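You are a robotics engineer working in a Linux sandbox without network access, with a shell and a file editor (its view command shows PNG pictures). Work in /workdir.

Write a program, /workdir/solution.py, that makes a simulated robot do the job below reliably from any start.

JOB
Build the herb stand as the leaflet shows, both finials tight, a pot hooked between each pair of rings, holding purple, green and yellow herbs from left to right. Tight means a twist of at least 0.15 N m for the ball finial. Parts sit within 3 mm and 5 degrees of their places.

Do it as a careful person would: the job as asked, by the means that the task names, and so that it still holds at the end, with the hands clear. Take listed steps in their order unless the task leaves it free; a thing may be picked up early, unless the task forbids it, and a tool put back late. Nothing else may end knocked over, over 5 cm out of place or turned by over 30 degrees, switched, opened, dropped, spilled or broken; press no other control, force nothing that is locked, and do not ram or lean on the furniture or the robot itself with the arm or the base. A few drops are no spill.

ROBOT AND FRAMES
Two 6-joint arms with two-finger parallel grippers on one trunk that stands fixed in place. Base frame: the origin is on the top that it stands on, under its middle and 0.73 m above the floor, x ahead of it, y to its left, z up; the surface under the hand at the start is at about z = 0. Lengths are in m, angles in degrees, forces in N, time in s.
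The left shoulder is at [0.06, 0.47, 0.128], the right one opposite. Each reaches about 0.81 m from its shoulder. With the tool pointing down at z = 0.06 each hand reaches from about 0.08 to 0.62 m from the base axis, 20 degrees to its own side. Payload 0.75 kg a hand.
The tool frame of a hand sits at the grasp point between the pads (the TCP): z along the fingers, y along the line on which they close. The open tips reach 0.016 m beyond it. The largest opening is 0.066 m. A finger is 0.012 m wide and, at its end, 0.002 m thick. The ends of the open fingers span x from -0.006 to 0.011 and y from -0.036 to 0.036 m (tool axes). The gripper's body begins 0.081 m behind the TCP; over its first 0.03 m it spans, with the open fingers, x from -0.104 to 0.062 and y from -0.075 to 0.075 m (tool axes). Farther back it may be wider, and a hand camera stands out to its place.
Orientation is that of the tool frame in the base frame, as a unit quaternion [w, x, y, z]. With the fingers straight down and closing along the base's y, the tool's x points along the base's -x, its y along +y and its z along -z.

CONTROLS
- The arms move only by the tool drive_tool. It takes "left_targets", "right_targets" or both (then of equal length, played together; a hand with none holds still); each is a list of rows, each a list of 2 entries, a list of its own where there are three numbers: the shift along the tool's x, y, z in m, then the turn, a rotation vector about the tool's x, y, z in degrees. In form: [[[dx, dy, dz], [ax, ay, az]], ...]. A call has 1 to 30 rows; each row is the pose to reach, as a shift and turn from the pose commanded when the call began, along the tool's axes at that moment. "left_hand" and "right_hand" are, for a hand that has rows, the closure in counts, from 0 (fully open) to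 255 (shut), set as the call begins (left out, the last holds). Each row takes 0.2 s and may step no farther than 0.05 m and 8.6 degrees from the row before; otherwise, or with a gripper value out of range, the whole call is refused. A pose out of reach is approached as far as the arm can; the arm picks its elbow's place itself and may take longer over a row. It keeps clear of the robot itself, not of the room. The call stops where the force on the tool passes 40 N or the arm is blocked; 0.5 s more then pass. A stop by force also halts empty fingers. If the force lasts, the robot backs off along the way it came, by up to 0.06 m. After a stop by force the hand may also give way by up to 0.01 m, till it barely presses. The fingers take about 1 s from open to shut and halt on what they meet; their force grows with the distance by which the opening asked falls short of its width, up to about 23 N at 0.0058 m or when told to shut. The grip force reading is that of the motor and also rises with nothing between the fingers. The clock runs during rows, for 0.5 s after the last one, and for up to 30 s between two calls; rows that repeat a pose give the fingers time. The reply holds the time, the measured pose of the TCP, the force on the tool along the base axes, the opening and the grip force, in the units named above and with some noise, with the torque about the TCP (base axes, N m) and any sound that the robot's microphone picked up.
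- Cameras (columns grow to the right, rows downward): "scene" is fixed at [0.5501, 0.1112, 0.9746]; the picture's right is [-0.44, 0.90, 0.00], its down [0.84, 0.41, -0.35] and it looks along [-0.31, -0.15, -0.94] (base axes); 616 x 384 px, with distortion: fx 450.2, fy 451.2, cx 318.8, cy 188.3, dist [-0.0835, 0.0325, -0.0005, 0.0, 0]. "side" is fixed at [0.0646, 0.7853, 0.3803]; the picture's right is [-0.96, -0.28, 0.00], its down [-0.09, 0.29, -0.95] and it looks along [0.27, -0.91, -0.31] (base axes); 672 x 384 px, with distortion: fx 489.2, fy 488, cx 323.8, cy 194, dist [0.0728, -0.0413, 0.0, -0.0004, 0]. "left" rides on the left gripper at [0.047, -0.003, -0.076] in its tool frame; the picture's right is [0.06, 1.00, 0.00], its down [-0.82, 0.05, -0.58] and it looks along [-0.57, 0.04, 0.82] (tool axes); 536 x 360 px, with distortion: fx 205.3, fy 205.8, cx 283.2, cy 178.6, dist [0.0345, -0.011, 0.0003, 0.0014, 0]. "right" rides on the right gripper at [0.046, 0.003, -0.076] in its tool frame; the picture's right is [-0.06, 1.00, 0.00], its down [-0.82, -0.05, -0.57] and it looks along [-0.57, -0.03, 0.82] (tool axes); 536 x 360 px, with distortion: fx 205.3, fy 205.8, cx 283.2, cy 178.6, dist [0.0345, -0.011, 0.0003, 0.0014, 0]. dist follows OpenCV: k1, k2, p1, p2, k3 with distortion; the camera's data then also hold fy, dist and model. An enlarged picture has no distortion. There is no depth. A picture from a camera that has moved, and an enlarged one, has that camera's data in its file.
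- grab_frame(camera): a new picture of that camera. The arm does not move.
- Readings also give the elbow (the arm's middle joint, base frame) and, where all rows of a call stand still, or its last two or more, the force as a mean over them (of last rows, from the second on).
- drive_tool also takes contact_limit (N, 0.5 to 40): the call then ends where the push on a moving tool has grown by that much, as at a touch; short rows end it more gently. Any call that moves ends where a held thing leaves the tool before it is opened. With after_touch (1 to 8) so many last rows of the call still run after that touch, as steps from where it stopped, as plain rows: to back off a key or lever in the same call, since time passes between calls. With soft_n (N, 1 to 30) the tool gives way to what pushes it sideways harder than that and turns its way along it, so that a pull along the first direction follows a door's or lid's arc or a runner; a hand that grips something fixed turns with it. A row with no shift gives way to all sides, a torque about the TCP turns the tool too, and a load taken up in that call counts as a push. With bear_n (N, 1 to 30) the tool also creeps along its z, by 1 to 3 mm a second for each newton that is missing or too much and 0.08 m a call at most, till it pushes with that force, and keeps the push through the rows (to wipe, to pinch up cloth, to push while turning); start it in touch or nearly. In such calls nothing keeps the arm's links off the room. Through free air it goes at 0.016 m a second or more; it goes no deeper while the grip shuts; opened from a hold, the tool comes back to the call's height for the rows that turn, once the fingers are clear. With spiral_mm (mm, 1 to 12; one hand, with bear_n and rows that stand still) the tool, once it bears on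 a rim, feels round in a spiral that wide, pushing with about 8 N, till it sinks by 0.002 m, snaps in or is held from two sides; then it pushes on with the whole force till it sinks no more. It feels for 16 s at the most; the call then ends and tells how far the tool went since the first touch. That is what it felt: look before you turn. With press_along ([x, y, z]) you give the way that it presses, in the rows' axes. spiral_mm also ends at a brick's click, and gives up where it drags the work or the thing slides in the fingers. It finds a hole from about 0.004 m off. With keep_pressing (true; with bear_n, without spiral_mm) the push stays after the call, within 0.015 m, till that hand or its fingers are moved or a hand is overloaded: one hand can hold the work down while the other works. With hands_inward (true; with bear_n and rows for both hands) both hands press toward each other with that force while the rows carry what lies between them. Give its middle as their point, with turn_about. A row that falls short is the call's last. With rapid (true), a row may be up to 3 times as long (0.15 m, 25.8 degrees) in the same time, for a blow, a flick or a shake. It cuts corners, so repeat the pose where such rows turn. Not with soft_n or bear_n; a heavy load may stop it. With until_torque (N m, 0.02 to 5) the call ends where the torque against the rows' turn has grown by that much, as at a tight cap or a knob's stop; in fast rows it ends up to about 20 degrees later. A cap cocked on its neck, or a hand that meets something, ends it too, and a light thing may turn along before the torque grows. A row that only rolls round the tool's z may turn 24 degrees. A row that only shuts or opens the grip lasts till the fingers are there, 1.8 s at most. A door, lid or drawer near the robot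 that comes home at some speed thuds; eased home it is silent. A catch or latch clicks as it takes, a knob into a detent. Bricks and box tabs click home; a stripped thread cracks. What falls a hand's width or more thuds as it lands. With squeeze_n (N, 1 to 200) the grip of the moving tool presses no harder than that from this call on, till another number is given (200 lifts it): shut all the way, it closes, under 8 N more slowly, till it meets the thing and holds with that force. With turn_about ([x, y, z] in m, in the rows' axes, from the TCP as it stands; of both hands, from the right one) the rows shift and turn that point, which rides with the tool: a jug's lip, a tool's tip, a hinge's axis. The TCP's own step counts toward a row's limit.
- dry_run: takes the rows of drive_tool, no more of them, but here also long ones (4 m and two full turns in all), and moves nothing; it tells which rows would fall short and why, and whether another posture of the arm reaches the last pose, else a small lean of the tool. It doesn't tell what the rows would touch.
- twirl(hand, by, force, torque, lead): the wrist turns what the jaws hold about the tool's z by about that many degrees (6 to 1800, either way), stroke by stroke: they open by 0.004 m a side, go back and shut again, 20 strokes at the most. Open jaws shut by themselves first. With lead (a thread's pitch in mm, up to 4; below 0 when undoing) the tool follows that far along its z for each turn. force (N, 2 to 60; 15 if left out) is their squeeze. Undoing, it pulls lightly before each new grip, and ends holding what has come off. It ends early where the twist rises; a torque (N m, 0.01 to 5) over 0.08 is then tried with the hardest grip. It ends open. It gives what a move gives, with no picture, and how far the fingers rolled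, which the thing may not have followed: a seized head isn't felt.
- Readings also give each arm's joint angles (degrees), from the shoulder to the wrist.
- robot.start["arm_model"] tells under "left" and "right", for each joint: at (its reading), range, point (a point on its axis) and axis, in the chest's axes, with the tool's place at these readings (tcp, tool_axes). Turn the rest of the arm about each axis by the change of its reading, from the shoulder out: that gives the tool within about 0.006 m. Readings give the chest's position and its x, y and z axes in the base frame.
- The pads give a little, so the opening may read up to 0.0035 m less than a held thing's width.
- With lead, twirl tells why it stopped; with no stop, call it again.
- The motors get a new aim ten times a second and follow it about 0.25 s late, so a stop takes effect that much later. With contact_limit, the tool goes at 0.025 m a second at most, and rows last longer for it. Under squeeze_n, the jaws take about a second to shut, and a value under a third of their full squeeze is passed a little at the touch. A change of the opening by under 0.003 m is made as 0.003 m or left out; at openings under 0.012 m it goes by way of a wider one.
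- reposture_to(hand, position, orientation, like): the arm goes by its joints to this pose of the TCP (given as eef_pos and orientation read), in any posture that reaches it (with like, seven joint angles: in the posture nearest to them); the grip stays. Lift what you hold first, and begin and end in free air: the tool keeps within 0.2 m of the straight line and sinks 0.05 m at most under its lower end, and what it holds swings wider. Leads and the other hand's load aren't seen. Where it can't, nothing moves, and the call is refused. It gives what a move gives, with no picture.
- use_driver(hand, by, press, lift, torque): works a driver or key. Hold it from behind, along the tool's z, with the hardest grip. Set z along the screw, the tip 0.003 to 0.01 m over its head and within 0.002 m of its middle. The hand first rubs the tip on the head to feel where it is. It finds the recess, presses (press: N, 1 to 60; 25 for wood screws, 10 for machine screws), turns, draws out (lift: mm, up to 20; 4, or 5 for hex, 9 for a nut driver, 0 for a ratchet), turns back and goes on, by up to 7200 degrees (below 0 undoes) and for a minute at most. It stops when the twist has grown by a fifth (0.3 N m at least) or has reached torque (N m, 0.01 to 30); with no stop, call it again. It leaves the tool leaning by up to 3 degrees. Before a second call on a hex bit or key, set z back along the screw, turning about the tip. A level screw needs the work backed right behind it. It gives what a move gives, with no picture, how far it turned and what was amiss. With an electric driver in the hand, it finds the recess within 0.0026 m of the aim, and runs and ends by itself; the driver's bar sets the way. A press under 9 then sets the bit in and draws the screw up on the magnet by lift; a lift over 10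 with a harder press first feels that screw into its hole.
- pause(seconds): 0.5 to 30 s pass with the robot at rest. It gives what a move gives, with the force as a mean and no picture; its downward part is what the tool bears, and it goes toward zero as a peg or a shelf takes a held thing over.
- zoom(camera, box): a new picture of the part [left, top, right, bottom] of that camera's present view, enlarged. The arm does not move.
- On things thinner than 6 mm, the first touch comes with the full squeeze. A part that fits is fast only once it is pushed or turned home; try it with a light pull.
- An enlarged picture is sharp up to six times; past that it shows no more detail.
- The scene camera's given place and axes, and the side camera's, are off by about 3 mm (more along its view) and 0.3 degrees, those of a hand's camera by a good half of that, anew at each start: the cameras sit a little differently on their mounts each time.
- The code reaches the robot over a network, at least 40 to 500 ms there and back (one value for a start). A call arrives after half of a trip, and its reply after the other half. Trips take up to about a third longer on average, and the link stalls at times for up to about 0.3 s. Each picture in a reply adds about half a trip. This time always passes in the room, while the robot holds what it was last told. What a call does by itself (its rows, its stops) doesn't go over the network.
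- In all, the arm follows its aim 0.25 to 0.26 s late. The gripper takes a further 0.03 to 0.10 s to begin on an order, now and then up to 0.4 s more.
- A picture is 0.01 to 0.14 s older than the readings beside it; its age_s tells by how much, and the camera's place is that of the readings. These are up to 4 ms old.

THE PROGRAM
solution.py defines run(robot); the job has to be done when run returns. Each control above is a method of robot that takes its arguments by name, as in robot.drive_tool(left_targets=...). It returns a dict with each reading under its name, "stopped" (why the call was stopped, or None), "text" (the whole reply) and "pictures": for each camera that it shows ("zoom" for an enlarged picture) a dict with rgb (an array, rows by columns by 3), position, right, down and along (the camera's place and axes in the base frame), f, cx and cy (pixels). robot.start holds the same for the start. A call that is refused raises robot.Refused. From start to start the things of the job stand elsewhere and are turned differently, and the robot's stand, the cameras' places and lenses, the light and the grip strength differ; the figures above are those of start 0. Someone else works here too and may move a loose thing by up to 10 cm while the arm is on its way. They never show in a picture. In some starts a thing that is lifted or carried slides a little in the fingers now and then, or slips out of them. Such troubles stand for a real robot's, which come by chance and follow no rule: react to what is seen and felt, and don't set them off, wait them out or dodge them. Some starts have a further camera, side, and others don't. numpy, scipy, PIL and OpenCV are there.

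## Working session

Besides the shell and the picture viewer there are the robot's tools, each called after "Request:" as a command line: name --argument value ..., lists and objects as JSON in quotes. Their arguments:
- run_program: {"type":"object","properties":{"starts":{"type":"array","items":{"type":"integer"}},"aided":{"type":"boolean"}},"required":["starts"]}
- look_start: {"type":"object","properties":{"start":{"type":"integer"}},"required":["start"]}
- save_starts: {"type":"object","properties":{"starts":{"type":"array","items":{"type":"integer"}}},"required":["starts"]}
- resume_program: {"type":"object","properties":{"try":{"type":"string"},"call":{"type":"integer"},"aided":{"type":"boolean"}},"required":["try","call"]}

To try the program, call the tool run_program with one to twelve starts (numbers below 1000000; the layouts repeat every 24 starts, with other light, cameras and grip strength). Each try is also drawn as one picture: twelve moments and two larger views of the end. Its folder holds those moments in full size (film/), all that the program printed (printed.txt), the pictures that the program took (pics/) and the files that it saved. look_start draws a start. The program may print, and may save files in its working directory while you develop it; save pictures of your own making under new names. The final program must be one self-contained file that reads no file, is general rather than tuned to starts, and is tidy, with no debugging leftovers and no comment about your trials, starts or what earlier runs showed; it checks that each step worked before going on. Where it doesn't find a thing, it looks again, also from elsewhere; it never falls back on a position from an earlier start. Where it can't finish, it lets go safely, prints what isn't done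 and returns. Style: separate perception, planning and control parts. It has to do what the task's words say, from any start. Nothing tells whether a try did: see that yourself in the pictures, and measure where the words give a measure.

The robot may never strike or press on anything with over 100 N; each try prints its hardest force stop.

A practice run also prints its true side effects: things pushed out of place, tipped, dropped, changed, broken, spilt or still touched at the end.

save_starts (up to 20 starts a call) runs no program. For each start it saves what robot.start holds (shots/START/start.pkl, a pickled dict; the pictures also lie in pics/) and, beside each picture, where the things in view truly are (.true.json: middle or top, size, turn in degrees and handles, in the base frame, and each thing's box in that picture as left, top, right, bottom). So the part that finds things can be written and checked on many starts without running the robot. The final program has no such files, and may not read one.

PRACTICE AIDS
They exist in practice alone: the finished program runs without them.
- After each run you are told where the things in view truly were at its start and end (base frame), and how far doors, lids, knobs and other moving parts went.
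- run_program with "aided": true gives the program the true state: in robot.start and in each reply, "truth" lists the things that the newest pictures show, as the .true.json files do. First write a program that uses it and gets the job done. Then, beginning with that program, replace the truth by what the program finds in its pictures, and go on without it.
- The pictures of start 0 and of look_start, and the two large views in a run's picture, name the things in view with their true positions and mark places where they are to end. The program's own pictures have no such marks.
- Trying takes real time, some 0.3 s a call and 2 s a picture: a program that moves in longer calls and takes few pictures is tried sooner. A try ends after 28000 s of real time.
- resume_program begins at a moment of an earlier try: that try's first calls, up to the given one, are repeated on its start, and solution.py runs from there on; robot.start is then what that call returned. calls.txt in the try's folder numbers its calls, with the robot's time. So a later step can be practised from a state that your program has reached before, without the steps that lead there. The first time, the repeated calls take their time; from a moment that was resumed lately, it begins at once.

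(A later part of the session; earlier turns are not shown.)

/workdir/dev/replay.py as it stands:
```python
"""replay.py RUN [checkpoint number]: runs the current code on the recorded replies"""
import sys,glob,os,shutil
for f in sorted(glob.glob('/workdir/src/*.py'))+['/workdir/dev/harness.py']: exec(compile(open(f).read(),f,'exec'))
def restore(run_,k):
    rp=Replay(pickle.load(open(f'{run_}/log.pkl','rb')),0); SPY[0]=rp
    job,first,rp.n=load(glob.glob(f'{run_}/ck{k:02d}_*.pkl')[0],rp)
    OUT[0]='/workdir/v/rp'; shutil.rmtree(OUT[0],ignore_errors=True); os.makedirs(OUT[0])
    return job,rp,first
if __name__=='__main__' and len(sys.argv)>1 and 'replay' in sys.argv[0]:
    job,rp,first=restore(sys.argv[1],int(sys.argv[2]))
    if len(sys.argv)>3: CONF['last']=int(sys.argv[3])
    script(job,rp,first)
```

```bash
cd /workdir && cat src/h_ctrl.py src/i_job.py
```

```text
# ======================================================================================
# Control: driving an arm
# ======================================================================================

FULL_SQUEEZE = 200


class Trouble(Exception):
    """A step did not go as planned; it may be tried anew."""


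class NoWay(Trouble):
    """An arm can't get to a pose."""


class Unseen(Trouble):
    """A held part can't be made out in the pictures."""


class Lost(Trouble):
    """A part is not where it was thought to be."""

    def __init__(self, part, how):
        super().__init__(f"the {part.name} {how}")
        self.part = part


class Arm:
    """Drives one arm to true poses.

    Each joint trails its aim by a sag, and by its friction times a drag that goes from -1 to 1
    with the way the joint last moved. Both are followed from the readings while the arm is free.
    """

    FRICTION = np.array([0.12, 0.65, 0.35, 0.15, 0.25, 0.25])

    def __init__(self, robot, world, planner, name):
        self.robot, self.world, self.planner, self.name = robot, world, planner, name
        self.limb = world.limbs[name]
        self.command, self.wanted, self.free = self.limb.read, self.limb.q, True
        self.sag, self.drag = np.zeros(6), np.zeros(6)
        self.reply = robot.start

    @property
    def pose(self):
        return self.limb.hand.world

    @property
    def aim(self):
        return self.limb.kin.solve(self.command)

    @property
    def rolled(self):
        """The last joint's angle about the tool's z."""
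        return self.limb.kin.sense * self.aim[5]

    @property
    def twist(self):
        """The torque that resists a roll about the tool's z."""
        return -float(np.dot(self.reply[f"{self.name}_torque"], self.pose[:3, 2]))

    def observe(self, dragged=False):
        """Splits how far the joints trail into sag and drag; the drag is known for the joints that just moved."""
        lag = self.aim - self.limb.q
        self.drag = np.where(dragged, self.drag, np.clip((lag - self.sag) / self.FRICTION, -1, 1))
        self.sag, self.wanted = lag - self.FRICTION * self.drag, self.limb.q

    def resume(self):
        """Takes up the command anew after the robot has changed it by itself."""
        self.wanted, self.free = self.limb.q, False
        self.command = self.limb.kin.forward(self.wanted + self.sag + self.FRICTION * self.drag)
        if "is now the measured one" in self.reply["text"]:
            self.command = self.limb.read

    def send(self, twists, **options):
        """Sends twists from the commanded pose as the rows of one call; gives the reason if it was stopped."""
        rows = [[t[:3].tolist(), (t[3:] / DEG).tolist()] for t in twists]
        try:
            self.reply = self.robot.drive_tool(**{f"{self.name}_targets": rows}, **options)
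        except self.robot.Refused as refusal:
            raise Trouble(f"a move of the {self.name} arm was refused: {refusal}") from refusal
        for hand, limb in self.world.limbs.items():
            limb.note(tool_pose(self.reply, hand), self.reply[f"{hand}_finger_gap"])
        self.command = nudge(self.command, twists[-1])
        if self.reply["stopped"]:
            self.resume()
        if self.limb.held is not None and self.limb.gap < self.limb.held.grasp.width * 0.4 - 0.0005:
            raise Lost(self.limb.held, f"has left the {self.name} hand")
        return self.reply["stopped"]

    def play(self, aims, **options):
        """Sends aims for the joints."""
        poses = list(self.limb.kin.forward(np.array(aims)))
        if apart(self.command, poses[0])[0] > 0.045 or apart(self.command, poses[0])[1] > 8:
            poses[:1] = line(self.command, poses[0], 0.03)
        while poses:
            twists = [twist_to(self.command, p) for p in poses[:30]]
            twists = list(itertools.takewhile(lambda t: np.linalg.norm(t[3:]) < 150 * DEG, twists))
            poses = poses[len(twists):]
            if self.send(twists, **options):
                raise Trouble(f"the {self.name} arm was stopped: {self.reply['stopped']}")

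    def run(self, path, free=True, **options):
        """Moves through joint readings; free tells that the hand touches nothing at the end."""
        if self.free:
            self.observe()
        aims, stroke = [], np.zeros(6)
        for q in path:
            step, self.wanted = q - self.wanted, q
            self.drag = np.clip(self.drag + step / 0.15, -1, 1)
            stroke = np.where(stroke * step < 0, step, stroke + step)
            aims.append(q + self.sag + self.FRICTION * self.drag)
        self.free = False
        self.play(aims, **options)
        if free:
            self.free = True
            self.observe(np.abs(stroke) > 0.5)

    def paced(self, legs, speed=0.03):
        """Rows along legs of joint readings, which slow down at the end of each leg."""
        rows = []
        for leg in legs:
            tools = self.limb.kin.forward(leg)
            steps = [apart(a, b) for a, b in zip(tools, tools[1:])]
            marks = np.cumsum([0] + [max(distance / speed, angle / 6, 1e-6) for distance, angle in steps])
            if marks[-1] > 0.01:
                count = math.ceil(marks[-1])
                at = np.linspace(0, marks[-1], count + 1)[1:]
                at = np.r_[at[:-1], marks[-1] - np.array([0.4, 0]) * marks[-1] / count]
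                rows += list(np.array([np.interp(at, marks, joint) for joint in leg.T]).T)
        return rows or [legs[-1][-1]]

    def closure(self, gap):
        return {} if gap is None else {f"{self.name}_hand": int(round(255 * (1 - min(gap / WIDEST, 1))))}

    def travel(self, goal, gap=None, but=()):
        """Goes to a pose by a way that is clear of all things."""
        way = self.planner.way_to(self.name, goal, max(gap or 0, self.limb.gap), but)
        if way is None:
            raise NoWay(f"the {self.name} arm has no clear way")
        self.run(self.paced(way), **self.closure(gap))

    @property
    def meant(self):
        """The pose that the hand would have if nothing were in its way."""
        return self.pose if self.free else self.limb.true_pose(self.wanted)

    def slide(self, goal, speed=0.015, free=True, **options):
        """Goes straight to a pose."""
        q = self.limb.joints_for(np.concatenate([self.meant[None], line(self.meant, goal, 0.005)]))
        if self.limb.kin.slack(q[-1]) < min(-1, self.limb.kin.slack(q[0])):
            raise NoWay(f"the {self.name} arm can't reach that far")
        self.run(self.paced([q], speed), free, **options)

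    def miss(self, goal, points):
        """How far points that ride with the tool are from where they would be at the goal: across, and in height."""
        off = apply(self.pose, points) - apply(goal, points)
        return np.linalg.norm(off[:, :2], axis=1).max(), np.abs(off[:, 2]).max()

    def settle(self, goal, points, tolerance, leeway=2.5 * MM):
        """Comes down on a pose again and again, so that friction always acts alike, till the points are in place."""
        for attempt in range(12):
            now, wanted = apply(self.pose, points), apply(goal, points)
            middle, gain = now.mean(0), 1.0 if attempt == 0 else 0.6
            shift = (wanted.mean(0) - middle) * [1, 1, self.miss(goal, points)[1] > leeway]
            spin = rotvec(goal[:3, :3] @ self.pose[:3, :3].T)
            spin[:2] *= np.linalg.norm(spin[:2]) > 0.6 * DEG
            command = pose(middle + gain * shift, Rotation.from_rotvec(gain * spin).as_matrix()) @ pose(-middle) @ self.command
            self.play(self.limb.kin.solve(np.array([shifted(command, Z * 0.007 * share) for share in (1, 1, 0.5, 0.2, 0)])))
            self.free = True
            across, height = self.miss(goal, points)
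            if across < tolerance * (1 + 0.1 * attempt) and height < leeway:
                break

    def sink(self, depth, speed=0.003):
        """Moves the command straight down and leaves all else as it is, so that a settled hand stays true."""
        if self.free:
            self.observe()
        self.wanted, self.free = self.limb.joints_for(shifted(self.meant, -Z * depth)), False
        shares = np.linspace(0, 1, math.ceil(abs(depth) / speed) + 1)[1:]
        self.play(self.limb.kin.solve(np.array([shifted(self.command, -Z * depth * share) for share in shares])))

    def roll(self, degrees, step=20, **options):
        """Turns the last joint alone, about the tool's z; tells whether something stopped it."""
        shares = np.linspace(0, 1, math.ceil(abs(degrees) / step + 0.001) + 1)[1:]
        stopped = self.send(np.outer(shares, np.r_[0, 0, 0, Z * degrees * DEG]), **options)
        self.wanted = np.r_[self.wanted[:5], self.limb.q[5]]
        return bool(stopped)

    def grip(self, gap, **options):
        """Opens or shuts the fingers where the hand is."""
        self.play([self.aim] * 5, **self.closure(gap), **options)

# ======================================================================================
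# The job: finding the parts
# ======================================================================================

KIT = {ROUND_RAILS: 1, SQUARE_RAILS: 1, POSTS: 2, PLATES: 1, POTS: 3, HERBS: 3, FINIALS: 2}
HOLDERS = [(POSTS, (HOLDER_X, s * HOLDER_Y, BOARD_TOP)) for s in BOTH] + [(PLATES, (PLATE_HOLDER_X, 0, BOARD_TOP))]
COLOURS = ("purple", "green", "yellow")


class Scout:
    """Moves the arms out of the way or to good viewpoints, and has the eyes find what is missing."""

    def __init__(self, world, eyes, arms):
        self.world, self.eyes, self.arms = world, eyes, arms

    def park(self, hand):
        arm, goal = self.arms[hand], pose((0.34, SIDE[hand] * 0.45, 0.3), pointing_down())
        if apart(arm.pose, goal)[0] > 0.04:
            arm.travel(goal, None if arm.limb.held else WIDEST)

    def park_both(self):
        """Parks the hands; one may have to wait till the other is out of its way."""
        with contextlib.suppress(NoWay):
            self.park("left")
        self.park("right")
        self.park("left")

    def watch(self, hand, points, but=()):
        """Brings a free hand to where it has a good view of some points; tells whether it got there."""
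        for tool in self.arms[hand].planner.vantages(hand, points, but)[:5]:
            with contextlib.suppress(NoWay):
                self.arms[hand].travel(tool, WIDEST)
                return True
        return False

    def viewpoints(self):
        """Yields camera after camera: the fixed ones with the arms parked, then the hands' from over the table."""
        self.park_both()
        yield from (camera for camera in ("scene", "side", "scene") if camera in self.eyes.whole)
        for hand in HANDS:
            for x, y in ((0.24, 0.3), (0.36, 0.3), (0.33, 0.14), (0.2, 0.1)):
                with contextlib.suppress(NoWay):
                    self.arms[hand].travel(pose((x, SIDE[hand] * y, 0.28), pointing_down(0, 15)))
                    if self.world.board is not None:
                        self.eyes.look([hand])
                    yield hand
            self.park(hand)

    def survey(self):
        world, eyes = self.world, self.eyes
        eyes.find_mounts()
        camera = next((camera for camera in self.viewpoints() if eyes.find_board(camera)), None)
        if camera is None:
            raise Trouble("the foot of the stand is not to be seen")
        eyes.find_leaflet([eyes.shoot(camera)])
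        for kind, home in HOLDERS:
            part = Part(kind, world.board.world @ pose(np.array(home) * MM))
            part.doubt_on_floor(0.6, 1.5)
            if (eyes.presence(camera, part) or 0) > eyes.SURE:
                world.parts.append(part)
        self.search()
        for hand in HANDS:
            for at, yaw in (((-0.08, 0.14, 0.23), 0), ((-0.03, 0.2, 0.24), -90)):
                with contextlib.suppress(NoWay):
                    self.arms[hand].travel(world.board.world @ pose(np.multiply(at, [1, SIDE[hand], 1]), pointing_down(SIDE[hand] * yaw)))
                    eyes.look([hand])
            self.park(hand)

    def missing(self):
        return {kind: count - len(self.world.of_kind(kind)) for kind, count in KIT.items() if len(self.world.of_kind(kind)) < count}

    def search(self):
        """Looks for the parts of the kit whose places aren't known."""
        world = self.world
        for round_, camera in enumerate(self.viewpoints()):
            view = self.eyes.shoot(camera)
            if camera == "side":
                self.eyes.orient([view], view.camera)
            for kind, count in self.missing().items():
                likely = kind in RAILS and round_ == 0
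                near = apply(world.board.world, (-0.125 if likely else 0, 0, 0))
                self.eyes.spot(camera, view, kind, count, near, 0.15 if likely else 0.7)
            if not self.missing():
                break
        herbs = [herb for herb in world.of_kind(HERBS) if herb.colour is None]
        left = [colour for colour in COLOURS if colour not in [herb.colour for herb in world.of_kind(HERBS)]]
        names = max(itertools.permutations(left, len(herbs)), key=lambda order: sum(h.bloom.get(c, 0.1) for h, c in zip(herbs, order)))
        for herb, colour in zip(herbs, names):
            herb.colour = colour

    def review(self):
        """With the arms parked, checks that the foot and the loose parts are still where they were, and looks for those that aren't."""
        self.park_both()
        self.eyes.follow_foot("scene")
        for part in self.world.loose():
            part.doubt_on_floor(2, 1 if part.kind in RAILS else 4, 2)
            share = self.eyes.presence("scene", part)
            if share is not None and share < 0.45:
                self.world.parts.remove(part)
        if self.missing():
            self.search()
```

```bash
cd /workdir && cat src/j_job.py
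```

```text
# ======================================================================================
# The job: taking parts up and setting them down
# ======================================================================================

class Handler:
    def __init__(self, world, eyes, planner):
        self.world, self.eyes, self.planner = world, eyes, planner

    def pick(self, arm, part, grasp, start):
        """Takes a part up. Gives False if it was found a little elsewhere, so that the plan has to be made anew."""
        limb, kind = arm.limb, part.kind
        part.local = part.local @ self.planner.rate(part, start, [arm.name], [grasp], spare=0)[arm.name, grasp][1]
        planned, back = part.world, pose(-Z * standoff(kind, grasp))
        arm.travel(planned @ grasp.tool @ back, grasp.opening)
        part.doubt_on_floor(2.5, 1 if kind in RAILS else 4, 2)
        if part not in self.eyes.look([arm.name], [part], [(arm.name, part.corners())]):
            raise Lost(part, "is not where it was")
        moved, turned = apart(planned, part.world)
        if moved > 0.008 or turned > 15 or not self.planner.rate(part, Place(part.world, start.way), [arm.name], [grasp], spare=0.5):
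            return False
        arm.slide(part.world @ grasp.tool @ back)
        arm.slide(part.world @ grasp.tool @ pose(-Z * 0.005))
        part.doubt_on_floor(1, 0.3 if kind in RAILS else 2, 1.5)
        self.eyes.look([arm.name], [part])
        arm.settle(part.world @ grasp.tool, [grasp.point], 0.8 * MM, 1.5 * MM)
        arm.grip(0.0, squeeze_n=FULL_SQUEEZE)
        if not grasp.catches(limb.gap):
            arm.grip(grasp.opening)
            arm.slide(arm.pose @ back)
            raise Lost(part, "was not caught")
        part.ride_on(limb.hand)
        part.grasp, limb.held = grasp, part
        off = twist_to(pose(grasp.point), part.local @ grasp.tool @ pose(grasp.point)) * [1, 0, 1, 0, 1, 0]
        part.local = nudge(pose(grasp.point), off) @ pose(-grasp.point) @ inverse(grasp.tool)
        arm.slide(shifted(arm.pose, start.way[0]), 0.01)
        self.check_hold(arm)
        return True

    def check_hold(self, arm, scale=1.0, also=(), close_ups=(), watchers=()):
        """Looks how the held part lies in the fingers."""
        part = arm.limb.held
        for widening in (1, 4):
            part.doubt_in_hand(max(scale * widening, widening - 1))
            if part in self.eyes.look([arm.name, *watchers], [part, *also], close_ups):
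                return
        raise Unseen(f"the {part.name} is not to be seen in the {arm.name} hand")

    def open_hand(self, arm):
        part, grasp = arm.limb.held, arm.limb.held.grasp
        part.ride_on(None)
        part.grasp = arm.limb.held = None
        arm.grip(grasp.opening)

    def let_go(self, arm):
        back = standoff(arm.limb.held.kind, arm.limb.held.grasp)
        self.open_hand(arm)
        arm.slide(arm.pose @ pose(-Z * back))

    def put_down(self, arm, place):
        part, spin = arm.limb.held, self.planner.spin_for(arm.name, place)
        if spin is None:
            raise NoWay(f"the {arm.name} arm can't set the {part.name} down as it is held")
        at = place.at @ spin
        arm.travel(shifted(at, Z * 0.014) @ inverse(part.local))
        with contextlib.suppress(Unseen):
            self.check_hold(arm)
        arm.settle(shifted(at, Z * 0.005) @ inverse(part.local), [part.grasp.point], 2 * MM, 2 * MM)
        arm.sink(part.world[2, 3] - at[2, 3] + 0.001)
        self.let_go(arm)
        part.put(at)
        part.doubt_on_floor(2, 4, 2)
        if part not in self.eyes.look([arm.name], [part]):
            raise Lost(part, "did not stay where it was put")

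    def set_aside(self, arm):
        """Puts a held part down wherever it can be done."""
        for place in self.planner.resting_places(arm.limb.held):
            with contextlib.suppress(NoWay):
                return self.put_down(arm, place)
        raise NoWay(f"there is no place to set the {arm.limb.held.name} down")


# ======================================================================================
# The job: fitting parts
# ======================================================================================

class Fitter:
    """Brings a held part into its seat by eye, while the free hand watches from the side."""

    HOVER = 0.004
    SWING, THREAD_PITCH, RUNNING_SQUEEZE = 165.0, 0.00125, 10
    BINDING_TWIST, AIMED_TWIST, LEAST_TWIST = 0.08, 0.3, 0.2

    def __init__(self, eyes, planner, scout, handler):
        self.eyes, self.planner, self.scout, self.handler = eyes, planner, scout, handler
        self.watchers = []

    def fit(self, arm, seat):
        part, other = arm.limb.held, OTHER[arm.name]
        spin = self.planner.spin_for(arm.name, seat.place())
        if spin is None:
            raise NoWay(f"the {part.name} can't be fitted as it is held")
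        seat.spin = spin
        arm.travel(seat.above(seat.top) @ inverse(part.local))
        self.watchers = [other] if self.scout.watch(other, self.spots(part, other), [part, *seat.mates]) else []
        try:
            for gate, tolerance in seat.gates:
                self.enter(arm, part, seat, gate, tolerance)
            if part.kind is FINIALS:
                self.screw_on(arm, part, seat)
            else:
                self.lower_home(arm, part, seat)
        except Trouble as trouble:
            if arm.limb.held is not None and not isinstance(trouble, Lost):
                arm.slide(shifted(arm.pose, Z * (seat.top - seat.height(part).min())), 0.008)
            raise
        self.inspect(arm, part, seat)
        self.scout.park(other)

    def spots(self, part, hand):
        """Points round those of a part's key points that lie on a hand's side."""
        keys = apply(part.world, part.kind.keys)
        side = SIDE[hand] * keys[:, 1]
        return np.concatenate([key + box(0, 0, 0.02, 0.02, -0.025, 0.025) for key in keys[side > side.max() - 0.1]])

    def look_at_seat(self, arm, seat, scale):
        """Looks closely at a held part and at what it is to meet."""
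        part = arm.limb.held
        close_ups = [(hand, self.spots(part, hand)) for hand in self.watchers]
        for hand in HANDS if part.kind in RAILS else [arm.name]:
            spot = self.spots(part, hand)
            cameras = [arm.name, "scene"] if part.kind in RAILS else [arm.name]
            close_ups += [(camera, spot) for camera in cameras if self.eyes.faces(camera, spot.mean(0))]
        for mate in seat.mates:
            mate.doubt(mate.world, 0.2, 0.15)
        self.handler.check_hold(arm, scale, seat.mates, close_ups, self.watchers)

    def align(self, arm, part, seat, height, tolerance, aside):
        """Brings a held part to just over an opening, or a little aside of that."""
        for round_ in range(4):
            self.look_at_seat(arm, seat, 1.0 if round_ == 0 else 0.3)
            goal, keys = shifted(seat.above(height), aside) @ inverse(part.local), apply(part.local, part.kind.keys)
            across, up = arm.miss(goal, keys)
            if round_ and across < 1.5 * tolerance and up < 0.003:
                return
            far = across > 0.004 or up > 0.005
            if far:
                arm.slide(goal, 0.006)
            arm.settle(goal, keys, tolerance)
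            if tolerance > 1 * MM and across < 0.008:
                return

    def pass_gate(self, arm, part, seat, gate):
        """Lowers a held part through an opening; tells whether it went."""
        for step in (seat.height(part).max() - gate + 0.004, 0.003, 0.003):
            arm.sink(step)
            if seat.height(part).max() < gate - seat.entry:
                break
        self.look_at_seat(arm, seat, 0.5)
        if part.kind is PLATES and seat.height(part).min() < gate - 0.7 * seat.entry < seat.height(part).max():
            self.ease_in(arm, part, seat)
        return seat.height(part).max() < gate - 0.7 * seat.entry

    def ease_in(self, arm, part, seat):
        """Moves a plate that has caught on one end of its slot toward the other end."""
        low, high = apply(part.world, part.kind.keys)[np.argsort(seat.height(part))]
        arm.slide(shifted(arm.meant, 0.002 * unit((low - high) * [1, 1, 0])), 0.001, False)
        arm.sink(0.002)
        self.look_at_seat(arm, seat, 0.5)

    def enter(self, arm, part, seat, gate, tolerance):
        for aside in (0 * X, 0 * X, Y, -Y, X, -X):
            self.align(arm, part, seat, gate + self.HOVER, tolerance, aside * 1.5 * tolerance)
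            if self.pass_gate(arm, part, seat, gate):
                return
            arm.slide(shifted(arm.pose, Z * (gate + 2 * self.HOVER - seat.height(part).min())), 0.008)
        raise Trouble(f"the {part.name} would not go in")

    def lower_home(self, arm, part, seat):
        """Lowers a held part the rest of the way, till its seat bears it, and lets it go."""
        if seat.height(part).mean() > 0.008:
            arm.slide(seat.above(0.005) @ inverse(part.local), 0.005, False)
        for _ in range(3):
            before = seat.height(part).mean()
            arm.sink(np.clip(before + 0.001, 0.002, 0.006))
            if seat.height(part).mean() < 0.0005 or before - seat.height(part).mean() < 0.0008:
                break
        self.handler.let_go(arm)

    def screw_on(self, arm, part, seat):
        """Runs a finial down its stud, stroke by stroke, and tightens it."""
        grasp, jams = part.grasp, 0
        self.scout.park(OTHER[arm.name])
        self.watchers = []
        arm.roll(-self.SWING - arm.rolled)
        for _ in range(18):
            height, before = seat.height(part).max(), arm.rolled
            bound = arm.roll(self.SWING - before, until_torque=self.BINDING_TWIST)
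            sunk = self.THREAD_PITCH * (arm.rolled - before) / 360
            if arm.limb.held is part:
                self.handler.open_hand(arm)
            else:
                arm.grip(grasp.opening)
            part.put(seat.above(max(height - sunk, 0)))
            jams = jams + 1 if bound and height > 0.004 else 0
            arm.roll((self.SWING if jams > 1 else -self.SWING) - arm.rolled)
            self.centre_over(arm, part, grasp, sunk)
            if bound and not jams and self.tighten(arm, grasp):
                return arm.slide(arm.pose @ pose(-Z * standoff(part.kind, grasp)))
            arm.grip(0.0, squeeze_n=self.RUNNING_SQUEEZE)
            if not grasp.catches(arm.limb.gap):
                raise Lost(part, "has come off its stud")
            if jams > 1:
                arm.roll(-self.SWING - arm.rolled)
        raise Trouble(f"the {part.name} would not tighten")

    def centre_over(self, arm, part, grasp, sunk):
        """Follows a finial down its stud with the open hand, and keeps the hand on its axis."""
        arm.sink(max(sunk, 0.0001))
        part.doubt(part.world, (0.5, 0.5, 1.5), 0.5)
        self.eyes.look([arm.name], [part])
        goal = pose(apply(part.world, grasp.tool[:3, 3]), pointing_down(heading(-arm.pose[:3, 0])))
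        across, up = arm.miss(goal, [grasp.point])
        if across > 0.0012 or up > 0.003 or angle_between(arm.pose[:3, 2], -Z) > 2:
            arm.settle(goal, [grasp.point], 0.7 * MM, 1.5 * MM)

    def tighten(self, arm, grasp):
        """Turns a finial on in small steps till the wrist feels the twist; tells whether it did. Ends with the hand open."""
        arm.roll(5, 2)
        idle, most = arm.twist, 0.0
        arm.grip(0.0, squeeze_n=FULL_SQUEEZE)
        for _ in range(25):
            arm.roll(3, 1)
            most = max(most, arm.twist - idle)
            if most >= self.AIMED_TWIST:
                break
        arm.grip(grasp.opening)
        return most >= self.LEAST_TWIST

    def inspect(self, arm, part, seat):
        """Looks whether a part that was let go sits in its place; if so, it belongs to the stand from now on."""
        hands, seen = [arm.name, *self.watchers], False
        for scale in (1, 3):
            part.put(seat.above(0))
            part.doubt(part.world, np.array([1, 1, 2]) * scale, 1.5 * scale)
            seen = part in self.eyes.look(hands, [part], [(hand, part.corners()) for hand in hands])
            if seen and seat.holds(part):
                part.ride_on(self.eyes.world.foot)
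                seat.part = part
                return
        raise Trouble(f"the {part.name} does not sit right") if seen else Lost(part, "did not stay in its place")


# ======================================================================================
# The job: the leaflet's steps
# ======================================================================================

STEPS = ("left post", "right post", "name plate", "square rail", "round rail", "left finial", "right finial",
         "left pot", "middle pot", "right pot", "purple herb", "green herb", "yellow herb")


class Job:
    ATTEMPTS = 9

    def __init__(self, robot):
        self.world = world = World(robot.start)
        self.eyes, self.planner = Eyes(robot, world), Planner(world)
        self.arms = {hand: Arm(robot, world, self.planner, hand) for hand in HANDS}
        self.scout = Scout(world, self.eyes, self.arms)
        self.handler = Handler(world, self.eyes, self.planner)
        self.fitter = Fitter(self.eyes, self.planner, self.scout, self.handler)
        self.seats = []

    def leaflet_steps(self):
        """Yields the seats in the leaflet's order; each is worked out from the parts that are in place by then."""
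        foot, posts, pots = self.world.foot, [], []
        for s in BOTH:
            yield (seat := Seat("post", POSTS, foot, (SOCKET_X, s * SOCKET_Y, FOOT_TOP), [(SOCKET_TOP - FOOT_TOP, 0.35)]))
            posts.append(seat.part)
        yield Seat("name plate", PLATES, foot, (SLOT_X, 0, FOOT_TOP), [(SLOT_TOP - FOOT_TOP, 0.35)])
        yield RailSeat("square rail", SQUARE_RAILS, foot, (0, 0, FOOT_TOP + COLLAR_TOP + 8),
                       [(STUD_TOP - COLLAR_TOP, 1.2), (SHOULDER - COLLAR_TOP, 0.35)], posts)
        yield (rail := RailSeat("round rail", ROUND_RAILS, foot, (0, 0, FOOT_TOP + SHOULDER + 8), [(STUD_TOP - SHOULDER, 0.4)], posts))
        for post in posts:
            yield StudSeat("finial", FINIALS, post, (0, 0, SHOULDER + EYE_HEIGHT - STUD_TOP), [(STUD_TOP - SHOULDER - EYE_HEIGHT, 0.4)], [post])
        for y in POT_PLACES:
            yield (seat := HookSeat("pot", POTS, rail.part, (-HOOK_X, y, 5.9 - HOOK_UNDERSIDE), [(17, 0.6)], [rail.part]))
            pots.append(seat.part)
        for pot, colour in zip(pots, COLOURS):
            yield Seat(f"{colour} herb", HERBS, pot, (0, 0, 2), [(POT_RIM - 2, 1.2)], [pot], colour)

    def advance(self, seat):
        """Brings a part to a seat, or one leg of the way."""
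        self.scout.review()
        goal, loose = seat.place(), [p for p in self.world.loose() if p.kind is seat.kind and p.colour == seat.colour]
        for part in sorted(loose, key=lambda p: np.linalg.norm(p.middle - goal.at[:3, 3])):
            astray = np.linalg.norm((part.world - goal.at)[:2, 3]) < 0.03
            start = Place(part.world, [Z * (seat.top if astray else 0.045 if part.kind is POSTS else 0.03)])
            if leg := self.planner.route(part, start, goal):
                break
        else:
            raise Trouble(f"no grasp brings a {seat.name} to its place" if loose else f"no {seat.name} is to be found")
        hand, grasp, place = leg
        try:
            if not self.handler.pick(self.arms[hand], part, grasp, start):
                return
            if place is goal:
                self.fitter.fit(self.arms[hand], seat)
            else:
                self.handler.put_down(self.arms[hand], place)
        except Trouble:
            self.planner.failures.append((hand, grasp))
            raise

    def forget(self, part):
        """Gives up a part that is lost, so that it will be looked for."""
        for limb in self.world.limbs.values():
            if limb.held is part:
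                limb.held = None
        self.world.parts.remove(part)

    def free_hands(self):
        """Sets down what a hand still holds after a step went wrong."""
        for hand, arm in self.arms.items():
            if arm.limb.held is not None:
                self.scout.park(OTHER[hand])
                self.handler.set_aside(arm)

    def fill(self, seat):
        self.planner.failures.clear()
        for _ in range(self.ATTEMPTS):
            try:
                self.free_hands()
                self.advance(seat)
            except Trouble as trouble:
                print(f"{seat.name}: {trouble}")
                if isinstance(trouble, Lost):
                    self.forget(trouble.part)
            if seat.part is not None:
                return
        raise Trouble(f"the {seat.name} could not be fitted")

    def build(self):
        self.scout.survey()
        for seat in self.leaflet_steps():
            self.seats.append(seat)
            self.fill(seat)

    def stand_back(self):
        """Sets down whatever is held, and takes the hands clear of the stand."""
        for _ in range(3):
            try:
                self.free_hands()
            except Lost as loss:
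                self.forget(loss.part)
            except Trouble as trouble:
                print(trouble)
        for _ in range(2):
            with contextlib.suppress(Trouble):
                self.scout.park_both()

    def undone(self):
        return STEPS[sum(seat.part is not None for seat in self.seats):]


def run(robot):
    job = Job(robot)
    try:
        job.build()
    except Trouble as trouble:
        print(f"Stopped: {trouble}.")
    finally:
        job.stand_back()
        print(f"Not done: {', '.join(job.undone())}." if job.undone() else "The herb stand is built.")
```

```bash
cd /workdir && cat dev/harness.py && cat build.sh && cat dev/smoke.py && ls dev && cat dev/brief.sh dev/show.sh
```

```text
# ---------------- dev harness (never in the final file) ----------------
import pickle, sys, os, time, glob, traceback, json, io
np.set_printoptions(linewidth=200, suppress=True, precision=2)
CONF = json.load(open('/workdir/dev/conf.json'))
_SHARED = {}
def _shared():
    if not _SHARED:
        for n, v in list(globals().items()):
            if isinstance(v, (Shape, Kind)): _SHARED[n] = v
            if isinstance(v, Kind):
                for i, g in enumerate(v.grasps): _SHARED[f'{n}.g{i}'] = g
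        for s in BOTH: _SHARED[f'FINGER{s}'] = FINGERS[s]
        for n, v in list(globals().items()):
            if isinstance(v, type) and v.__module__ == Node.__module__: _SHARED['class ' + n] = v
    return _SHARED
def dump(obj, path):
    ids = {id(v): k for k, v in _shared().items()}
    class P(pickle.Pickler):
        def persistent_id(self, o):
            if isinstance(o, Spy): return 'robot'
            return ids.get(id(o))
    with open(path, 'wb') as f: P(f, 2).dump(obj)
def load(path, robot=None):
    class U(pickle.Unpickler):
        def persistent_load(self, k): return robot if k == 'robot' else _shared()[k]
    return U(open(path, 'rb')).load()
class Spy:
    def __init__(s, robot):
        s.r, s.start, s.n, s.log, s.truth, s.t = robot, robot.start, 0, [], robot.start.get('truth'), robot.start.get('t', 0)
        s.Refused = robot.Refused; s.real = {}
    def __getattr__(s, name):
        def call(**kw):
            t0 = time.time(); r = getattr(s.r, name)(**kw); s.n += 1; s.real[name] = s.real.get(name, 0) + time.time() - t0
            s.t = r.get('t', s.t); s.truth = r.get('truth') or s.truth
            rec = dict(r)
            if r.get('pictures'):
                rec['pictures'] = {c: dict(p, rgb=cv2.imencode('.png', np.asarray(p['rgb']), [cv2.IMWRITE_PNG_COMPRESSION, 1])[1]) for c, p in r['pictures'].items()}
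            s.log.append((s.n, name, kw, rec))
            if r.get('stopped') or name not in ('drive_tool', 'zoom', 'grab_frame') or 'sound' in r.get('text', ''):
                txt = ' | '.join(l for l in r.get('text', '').split('\n') if not l.startswith(('left_', 'right_', 'chest', 't:', 'left joints', 'right joints')))
                print(f'   [{s.n}] {name}: {txt[:420]}')
            return r
        return call
class Replay(Spy):
    def __init__(s, log, n):
        s.all = {e[0]: e for e in log}; s.n = n; s.Refused = KeyError; s.t = 0; s.truth = None; s.real = {}
    def __getattr__(s, name):
        def call(**kw):
            s.n += 1; _, was, _, r = s.all[s.n]
            assert was == name, f'replay diverged at {s.n}: {was} vs {name}'
            r = dict(r); s.truth = r.get('truth') or s.truth
            if r.get('pictures'): r['pictures'] = {c: dict(p, rgb=cv2.imdecode(p['rgb'], 1)) for c, p in r['pictures'].items()}
            return r
        return call
def overlay(fit, k=0, scale=1.0):
    v = fit.views[k]; im = cv2.resize((255 * (v.rgb / 255) ** .7).astype(np.uint8), None, fx=scale, fy=scale, interpolation=cv2.INTER_CUBIC); n = 0
    for o in getattr(fit, 'outlines', []):
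        m = len(o.points)
        if o.view is v:
            for p, l, t in zip(v.project(o._world()[0])[0], fit.left[n:n + m], fit.trust[n:n + m]):
                cv2.circle(im, tuple(np.round(((p + .5) * scale - .5) * 8).astype(int)), 8, (0, 255, 0) if (t > .25 and abs(l) < 1.2) else (255, 0, 0), -1, cv2.LINE_AA, 3)
        n += m
    return im
def fmt(t):
    return f'{np.round(t[:3, 3] * 1000, 1)} r{np.round(rotvec(t[:3, :3]) / DEG, 1)}'
OUT = ['.']; LASTFIT = [None]; SPY = [None]
_refine = Fit.refine
def _refine2(self, *a, **k):
    LASTFIT[0] = self; _refine(self, *a, **k); self.end = [n.local for n in self.free]; return self
Fit.refine = _refine2
def save_fit(fit, tag):
    os.makedirs(OUT[0] + '/ov', exist_ok=True)
    for k in range(len(fit.views)): cv2.imwrite(f'{OUT[0]}/ov/{SPY[0].n:03d}_{tag}{k}.jpg', overlay(fit, k)[..., ::-1], [cv2.IMWRITE_JPEG_QUALITY, 90])
FOOT_TRUE = [[]]
def err(w, p):
    T = SPY[0].truth or []; F = FOOT_TRUE[0] = [t for t in T if t['name'] == 'herb stand foot'] or FOOT_TRUE[0]; T = [t for t in T if p.kind.name.replace('herb', 'bunch') in t['name']]
    if not T or not F: return ''
    at = apply(inverse(w.board.world), p.middle) + np.array(F[0]['centre']) * [1, 1, 0]; t = min(T, key=lambda t: np.linalg.norm(at - t['centre']))
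    return ' E(%.1f %.1f %.1f t%.0f/%d)' % (*(at - t['centre']) * 1000, angle_between(p.world[:3, 2], Z), t['tilt'])
_look = Eyes.look
def _look2(self, hands, focus=(), close_up=(), **kw):
    h0 = {h: self.world.limbs[h].hand.world for h in hands}; p0 = {p: p.local for p in focus}; LASTFIT[0] = None
    seen = _look(self, hands, focus, close_up, **kw); fit = LASTFIT[0]
    s = f'   [{SPY[0].n}] look'
    for h in hands: s += f' {h[0]} d%.1f/%.2f' % (apart(h0[h], self.world.limbs[h].hand.world)[0] * 1000, apart(h0[h], self.world.limbs[h].hand.world)[1])
    if fit is not None:
        s += f' marks {fit.share([self.world.board, self.world.foot]):.2f}'
        for p in focus: s += f' | {p.name} ' + (f'{fit.share([p]):.2f}/{fit.expected.get(p)} d%.1f/%.1f' % (np.linalg.norm(apply(p0[p], p.shape.middle) - apply(p.local, p.shape.middle)) * 1000, apart(p0[p], p.local)[1]) if p in seen else 'UNSEEN') + (err(self.world, p) if p is focus[0] else '')
        save_fit(fit, 'look')
    print(s); return seen
Eyes.look = _look2
_follow = Eyes.follow
def _follow2(self, views, part, *a, **k):
    ok = _follow(self, views, part, *a, **k); fit = LASTFIT[0]
    if not ok and getattr(fit, 'outlines', None):
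        keep = part.local; part.local = fit.end[0]; save_fit(fit, 'miss'); part.local = keep
        print(f'   [{SPY[0].n}] missed {part.name}: {fit.share():.2f}/{fit.expected.get(part)}')
    return ok
Eyes.follow = _follow2
_recognise = recognise
def recognise(views, kind, guesses, bodies, *a, **k):
    part, share = _recognise(views, kind, guesses, bodies, *a, **k)
    if kind is not POTS or len(guesses) < 6:
        print(f'   [{SPY[0].n}] recognise {kind.name} {share:.2f}', '' if part is None else f'{np.round(part.middle * 1000)} tilt {angle_between(part.world[:3, 2], Z):.0f} head {heading(part.world[:3, 0]):.0f}')
        if part is not None:
            cov = part.cov; part.cov = spread(.001, .001); save_fit(Fit(views, bodies + [part], [part], [part]).refine((2,)), 'rec'); part.cov = cov
    return part, share
def _wrap(cls, name, after=None, before=None):
    f = getattr(cls, name)
    def g(self, *a, **k):
        if before: before(self, *a, **k)
        r = f(self, *a, **k)
        if after: after(self, r, *a, **k)
        return r
    setattr(cls, name, g)
def _gi(part, grasp): return f'g{part.kind.grasps.index(grasp)}/tilt{angle_between(-(part.world @ grasp.tool)[:3, 2], Z):.0f}'
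_wrap(Arm, 'settle', before=lambda s, goal, pts, *a, **k: setattr(s, '_m', (s.miss(goal, pts), SPY[0].n)),
      after=lambda s, r, goal, pts, *a, **k: print('   settle %.1f/%.1f -> %.2f/%.1f in %d' % (*np.array(s._m[0]) * 1000, *np.array(s.miss(goal, pts)) * 1000, SPY[0].n - s._m[1])))
_wrap(Arm, 'sink', before=lambda s, *a, **k: setattr(s, '_z', s.pose[2, 3]), after=lambda s, r, d, *a, **k: print('   sink %.1f went %.1f F' % (d * 1000, (s._z - s.pose[2, 3]) * 1000), s.reply[s.name + '_ft_force']))
_wrap(Arm, 'grip', after=lambda s, r, gap, **k: gap or print(f'   gripped {s.limb.gap * 1000:.1f}', s.reply[s.name + '_finger_force']))
_wrap(Fitter, 'pass_gate', after=lambda s, r, arm, part, seat, gate: print('   gate', r, (seat.height(part) - gate) * 1000))
_wrap(Fitter, 'centre_over', after=lambda s, r, arm, part, *a: print(f'   finial z {part.world[2, 3] * 1000 - 174:.1f}'))
_wrap(Fitter, 'tighten', after=lambda s, r, arm, g: print('   TIGHT', r, [round(e[3][arm.name + '_torque'][2], 2) for e in getattr(SPY[0], 'log', [])[-9:] if e[1] == 'drive_tool']))
_wrap(Seat, 'holds', after=lambda s, r, part: print('   SEATED', r, twist_to(s.above(0), part.world) * [1e3, 1e3, 1e3, 57, 57, 57]))
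_wrap(Planner, 'route', after=lambda s, r, part, start, goal: print(f'ROUTE {part.name} at {np.round(part.middle * 1000)} tilt {angle_between(part.world[:3, 2], Z):.0f}:', r and (r[0], part.kind.grasps.index(r[1]), 'direct' if r[2] is goal else f'via {np.round(r[2].at[:3, 3] * 1000)} tilt {angle_between(r[2].at[:3, 2], Z):.0f}')))
_wrap(Scout, 'watch', after=lambda s, r, hand, pts, *a: print('   watcher', r, np.round((s.world.limbs[hand].camera.world[:3, 3] - pts.mean(0)) * 1000)))
_wrap(Eyes, 'presence', after=lambda s, r, cam, part: (r is None or r < 0.7) and print(f'   [{SPY[0].n}] presence {part.name} {r}'))
_wrap(Eyes, 'follow_foot', after=lambda s, r, cam: print(f'   [{SPY[0].n}] foot', fmt(s.world.foot.local), 'scene says', fmt(LASTFIT[0].end[0]), '%.2f' % LASTFIT[0].share([s.world.foot])))
exec(open('/workdir/dev/' + CONF.get('script', 'script.py')).read())
def run(robot):
    real_out = sys.stdout; sys.stdout = open('dev.txt', 'w', buffering=1)
    spy = Spy(robot); SPY[0] = spy; t0 = time.time(); job = None; first = 0
    try:
        if robot.start.get('t', 0) > 0.5 or not robot.start.get('arm_model') or CONF.get('force_resume'):
            job, first, spy.n = load(CONF['resume'], spy); print('resumed', CONF['resume'])
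        else:
            job = Job(spy)
        script(job, spy, first)
    except Exception:
        traceback.print_exc(file=sys.stdout)
    finally:
        pickle.dump(spy.log, open('log.pkl', 'wb'))
        print(f'calls {spy.n} t {spy.t} real {time.time() - t0:.0f}', {k: round(v) for k, v in spy.real.items()})
        sys.stdout.close(); sys.stdout = real_out
def checkpoint(job, k):
    if OUT[0] == '.': dump((job, k, SPY[0].n), f'ck{k:02d}_{SPY[0].n}.pkl')
#!/bin/bash
cd /workdir
if [ "$1" = final ]; then cat src/*.py > solution.py; else cat src/*.py dev/harness.py > solution.py; fi
python3 -c "import ast;ast.parse(open('/workdir/solution.py').read())" && wc -l solution.py
"""smoke.py START [seed]: blind dry run of planning and code paths on a layout built from the truth; ideal arm, stub eyes"""
exec(open('/workdir/dev/replay.py').read().replace("if __name__","if 0 and __name__"))
exec(open('/workdir/dev/script.py').read()); OUT[0]='/tmp'
class Ideal(Spy):
    def __init__(s,start): s.start,s.n,s.t,s.truth,s.Refused,s.log=start,0,0,None,KeyError,[]; s.gap={h:.066 for h in HANDS}; s.width=None; s.T=0; s.strokes=0
    def drive_tool(s,**k):
        s.n+=1; P={}; r={'stopped':None,'text':''}
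        for h,a in s.job.arms.items():
            if h+'_targets' in k:
                d,t=k[h+'_targets'][-1]; P[h]=nudge(a.command,np.r_[d,np.array(t)*DEG]); s.t+=.2*len(k[h+'_targets'])+.5
                if h+'_hand' in k: s.gap[h]=s.width if k[h+'_hand']==255 else .066*(1-k[h+'_hand']/255); s.T=0
                if t==[0,0,3] or np.allclose(t,[0,0,3]): s.T+=.06
                if 'until_torque' in k:
                    s.strokes+=1
                    if s.strokes%8==0: r['stopped']='torque'
            p=P.get(h,a.limb.read); x,y,z,w=Rotation.from_matrix(p[:3,:3]).as_quat()
            r.update({h+'_eef_pos':p[:3,3],h+'_orientation':[w,x,y,z],h+'_finger_gap':s.gap[h],h+'_finger_force':0,h+'_ft_force':[0,0,0],h+'_torque':[0,0,s.T]})
        return r
def build(n,seed=None):
    st=pickle.load(open(f'/workdir/shots/{n}/start.pkl','rb')); rb=Ideal(st); SPY[0]=rb; job=rb.job=Job(rb); w=job.world
    T=json.load(open(f'/workdir/shots/{n}/pics/000_scene.true.json')); T=T if isinstance(T,list) else T['things']
    f=[t for t in T if 'foot' in t['name']][0]; w.board=Node(pose(np.array(f['centre'])*[1,1,0]),shape=BOARD); w.foot=Node(np.eye(4),None,w.board,FOOT)
    l=[t for t in T if t['name']=='leaflet']; w.leaflet=Node(pose(np.array(l[0]['centre'])*[1,1,0],turn(Z,l[0]['yaw']+90)),shape=LEAFLET) if l else None
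    rng=np.random.default_rng(seed)
    for key,kind in (('post',POSTS),('plate',PLATES),('square rail',SQUARE_RAILS),('round rail',ROUND_RAILS),('finial',FINIALS),('pot',POTS),('bunch',HERBS)):
        for t in T:
            if key in t['name']:
                R=turn(Z,t['yaw']+90 if seed is None or kind not in (POTS,FINIALS,HERBS) else rng.uniform(0,360))@(kind.rests[1][:3,:3] if t['tilt']>45 else np.eye(3))
                p=Part(kind,pose(np.array(t['centre'])-R@kind.shape.middle,R)); p.colour=t['name'].split()[0] if kind is HERBS else None
                c=p.middle; p.local[2,3]+=w.floor(c,kind)-apply(p.local,kind.shape.points)[:,2].min() if kind in (HERBS,FINIALS,POTS) else 0
                w.parts.append(p)
    if seed is not None:
        for p in w.parts:
            if p.kind in (POTS,FINIALS,HERBS):
                home=p.local
                for _ in range(30):
                    p.local=shifted(home,np.r_[rng.uniform(-.07,.07,2),0]); sk=apply(p.local,p.kind.skin); p.local[2,3]+=w.floor(p.middle,p.kind)-sk[:,2].min(); sk=apply(p.local,p.kind.skin)
                    if clearance(sk[None],0.,[b for b in w.things([p,w.table,w.board])])[0]>.02 and clearance(sk[None]+Z*.004,0.,[w.board])[0]>.002 and w.floor(p.middle,p.kind)<.01 and abs(p.middle[1])<.5: break
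                else: p.local=home
    for a in job.arms.values(): a.FRICTION=np.full(6,1e-6)
    return job,rb
Eyes.look=lambda s,h,f=(),c=(),**k: list(f)
Eyes.follow_foot=lambda s,c: None
Eyes.presence=lambda s,c,p: 1.0
Scout.search=lambda s: None
_p0=Handler.pick
def _pick(s,arm,part,grasp,start): SPY[0].width=grasp.width-.001; return _p0(s,arm,part,grasp,start)
Handler.pick=_pick
def smoke(n,seed=None):
    job,rb=build(n,seed); so=sys.stdout; sys.stdout=io.StringIO(); t=time.time()
    try: script(job,rb,1)
    except Exception: traceback.print_exc(file=sys.stdout)
    txt=sys.stdout.getvalue(); sys.stdout=so
    keep=[l[:150] for l in dict.fromkeys(txt.split("\n")) if l and (not l.startswith(('   ','===')) or 'watcher False' in l or 'File' in l) and not (l.endswith("'direct')") and not os.environ.get('V')) and l!='UNDONE ()']
    print(f'--- {n} {seed} cpu {time.time()-t:.0f} t {rb.t:.0f}', *keep, sep='\n', flush=True)
if 'smoke' in sys.argv[0]:
    for a in sys.argv[1:]: smoke(*map(int,a.split(':')))
ba.py
ba2.py
ba3.py
brief.sh
common.py
conf.json
dimfit.py
dims.json
est.pkl
fing.py
geo.py
harness.py
kin1.py
lib0.py
moves.py
pic.py
replay.py
script.py
script_main.py
show.sh
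smoke.py
t1.py
t10.py
t11.py
t12.py
t13.py
t2.py
t20.py
t21.py
t22.py
t23.py
t24.py
t25.py
t26.py
t27.py
t3.py
t4.py
t5.py
t6.py
t7.py
t8.py
t9.py
x_parts.py
x_screw.py
x_slot.py
#!/bin/bash
# brief.sh RUN... : only troubles
for r in "$@"; do echo "##### $r"; grep -av '^   \|^ROUTE.*direct\|^anchor\|^  File\|^    ' /workdir/runs/$r/dev.txt | sed 's/ at call / @/; s/=== step /#/' | awk '{ if ($0==p) c++; else { if (c) printf("(x%d) ", c+1); c=0; if ($0 ~ /^#/) printf("%s %s | ", $1, $(NF-2)); else printf("\n%s\n", substr($0,1,'${W:-150}')); p=$0 } } END {print ""}' | grep -av '^$'; grep -a 'drive_tool:' /workdir/runs/$r/dev.txt | cut -c1-130 | grep -av "torque" | head -${N:-6}; done
#!/bin/bash
# show.sh RUN [from-pattern] [to-pattern] : compact log
sed -n "/${2:-.}/,\$p" /workdir/runs/$1/dev.txt | sed "/${3:-@@@}/,\$d" | grep -av '^ *File\|^ *[~^]\|^left_\|^right_\|^chest\|^t:\|^left j\|^right j\|^$\|^fingers rolled\|^strokes\|^stopped' | sed 's/  */ /g; s/\[ /[/g; s/np.float64//g; s/ look / /; s/marks/m/; s/square /sq/g; s/round /r/g' | cut -c1-${W:-170}
```

```bash
cd /workdir && cat dev/script.py && cat dev/replay.py && cat ed.py && cat dev/t26.py && ls runs | tail -30 && ls shots
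```

```text
def compare(job, spy):
    w = job.world
    truth = spy.start.get('truth')
    if not truth: return
    T = {t['name']: t for t in truth}; f = np.array(T['herb stand foot']['centre']) * [1, 1, 0]; off = w.board.world[:3, 3] - f
    print('anchor off', off * 1000, heading(w.board.world[:3, 0]), 'leaflet', None if w.leaflet is None else (w.leaflet.world[:2, 3] - off[:2] - T['leaflet']['centre'][:2]) * 1000)
    for p in w.parts:
        t = min(truth, key=lambda t: np.linalg.norm(p.middle - off - t['centre']))
        print('  ', p.name, '~', t['name'], np.round((p.middle - off - t['centre']) * 1000, 1), 'yaw', round(wrap(heading(p.world[:3, 0]) - t['yaw'] - 90)) if p.kind in (POTS, SQUARE_RAILS, ROUND_RAILS) else '', 'tilt', round(angle_between(p.world[:3, 2], Z)), t['tilt'], {k: round(v, 2) for k, v in (getattr(p, 'bloom', None) or {}).items()} or '')
def script(job, spy, first):
    last = CONF.get('last', 99)
    try:
        if first == 0:
            checkpoint(job, 0); job.scout.survey()
            with contextlib.suppress(Exception): compare(job, spy)
        for k, seat in enumerate(job.leaflet_steps(), 1):
            if k < first: seat.part = job.seats[k - 1].part; continue
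            job.seats = job.seats[:k - 1]
            checkpoint(job, k)
            if k > last: return
            print(f'=== step {k} {seat.name} at call {spy.n} t {spy.t}')
            job.seats.append(seat); job.fill(seat)
        checkpoint(job, k + 1)
    except Trouble as t:
        print('STOPPED', t)
    job.stand_back(); print('UNDONE', job.undone())
"""replay.py RUN [checkpoint number]: runs the current code on the recorded replies"""
import sys,glob,os,shutil
for f in sorted(glob.glob('/workdir/src/*.py'))+['/workdir/dev/harness.py']: exec(compile(open(f).read(),f,'exec'))
def restore(run_,k):
    rp=Replay(pickle.load(open(f'{run_}/log.pkl','rb')),0); SPY[0]=rp
    job,first,rp.n=load(glob.glob(f'{run_}/ck{k:02d}_*.pkl')[0],rp)
    OUT[0]='/workdir/v/rp'; shutil.rmtree(OUT[0],ignore_errors=True); os.makedirs(OUT[0])
    return job,rp,first
if __name__=='__main__' and len(sys.argv)>1 and 'replay' in sys.argv[0]:
    job,rp,first=restore(sys.argv[1],int(sys.argv[2]))
    if len(sys.argv)>3: CONF['last']=int(sys.argv[3])
    script(job,rp,first)
"""dev helper: rep(file, old, new) with a check"""
def rep(f, old, new, count=1):
    f = f if '/' in f else __import__('glob').glob(f'/workdir/src/{f}_*.py')[0]
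    s = open(f).read()
    assert old in s, f'NOT FOUND in {f}: {old[:70]!r}'
    assert count != 1 or s.count(old) == 1, f'{s.count(old)} times in {f}: {old[:70]!r}'
    open(f, 'w').write(s.replace(old, new))
def between(f, a, b, new):
    f = f if '/' in f else __import__('glob').glob(f'/workdir/src/{f}_*.py')[0]
    s = open(f).read(); i = s.index(a); j = len(s) if b is None else s.index(b, i + 1)
    open(f, 'w').write(s[:i] + new + s[j:])
exec(open('/workdir/dev/replay.py').read().replace("if __name__","if 0 and __name__"))
job,rp,first=restore(sys.argv[1],int(sys.argv[2])); w=job.world; pl=job.planner
for p in w.loose(): print(p.name,np.round(p.middle*1000),round(heading(p.world[:3,0])))
p=[p for p in w.loose() if p.kind is FINIALS][0]
for spare in (1,.5,0):
    t=time.time(); r=pl.rate(p,Place(p.world),spare=spare); print(spare,{(h,p.kind.grasps.index(g)):round(v[0],2) for (h,g),v in r.items()},time.time()-t)
print(np.round(np.array(pl.free_spots(p))*1000))
for gi in (4,5,6,7,8):
    g=p.kind.grasps[gi]; tools=p.world@p.kind.spins@g.tool
    s,c=pl.room('left',tools,g.opening,pl.obstacles('left',[p],False)); print(gi,np.round(c*1000).astype(int))
017_start5
018_start0
019_start1
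019_start5
020_start1
020_start5
021_start1
022_start0
022_start10
022_start11
022_start2
022_start3
022_start4
022_start6
022_start7
022_start8
022_start9
023_start0
023_start7
024_start0
024_start7
025_start0
025_start10
025_start11
025_start2
025_start3
025_start4
025_start6
025_start8
025_start9
0
1
10
11
2
24
25
26
27
3
4
5
6
7
8
9
```

View /workdir/start0/pics/000_scene.png

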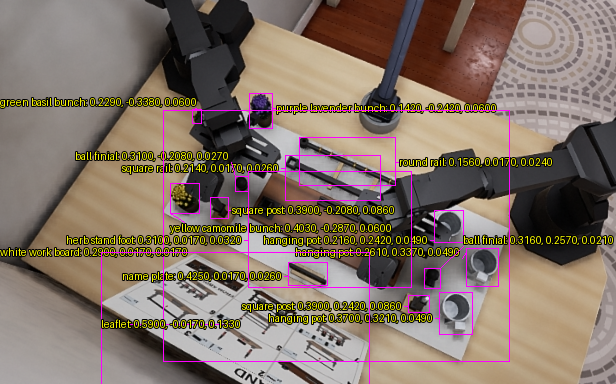

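```bash
cd /workdir && cat dev/t27.py | head -60; grep -al "left the tool" runs/*/dev.txt; for r in runs/02[2-5]*; do echo -n "$r: "; grep -ac "gripped" $r/dev.txt; done | tr '\n' ' '
```

```text
exec(open('/workdir/dev/replay.py').read().replace("if __name__","if 0 and __name__"))
# stable poses of the pot for some centres of mass
P=POT.points*1000; h=ConvexHull(P)
keys=np.round(h.equations,3); u,inv=np.unique(keys,axis=0,return_inverse=True); inv=inv.ravel()
for com in ((4,0,28),(8,0,32),(12,0,36)):
    com=np.array(com,float); print(com)
    for k,eq in enumerate(u):
        pts=P[np.unique(h.simplices[inv==k])]; n=eq[:3]/np.linalg.norm(eq[:3]); a=unit(np.cross(n,[.3,.5,.81])); b=np.cross(n,a)
        try: H=ConvexHull(np.c_[pts@a,pts@b])
        except Exception: continue
        m=-(H.equations@[com@a,com@b,1]).max()
        if m>0.3: print('  down',np.round(n,2),'azim %.0f tilt %.1f margin %.1f h %.1f'%(heading(n),angle_between(-n,Z),m,-(eq[3]+com@n)))
# text of the plate
job,rp,first=restore('runs/024_start0',3)
log=rp.all
runs/024_start7/dev.txt
runs/025_start0/dev.txt
runs/025_start10/dev.txt
runs/025_start9/dev.txt
runs/022_start0: 0 runs/022_start10: 0 runs/022_start11: 0 runs/022_start2: 0 runs/022_start3: 0 runs/022_start4: 0 runs/022_start6: 0 runs/022_start7: 0 runs/022_start8: 0 runs/022_start9: 0 runs/023_start0: 0 runs/023_start7: 0 runs/024_start0: 3 runs/024_start7: 6 runs/025_start0: 16 runs/025_start10: 10 runs/025_start11: 2 runs/025_start2: 33 runs/025_start3: 15 runs/025_start4: 2 runs/025_start6: 2 runs/025_start8: 2 runs/025_start9: 14 
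```

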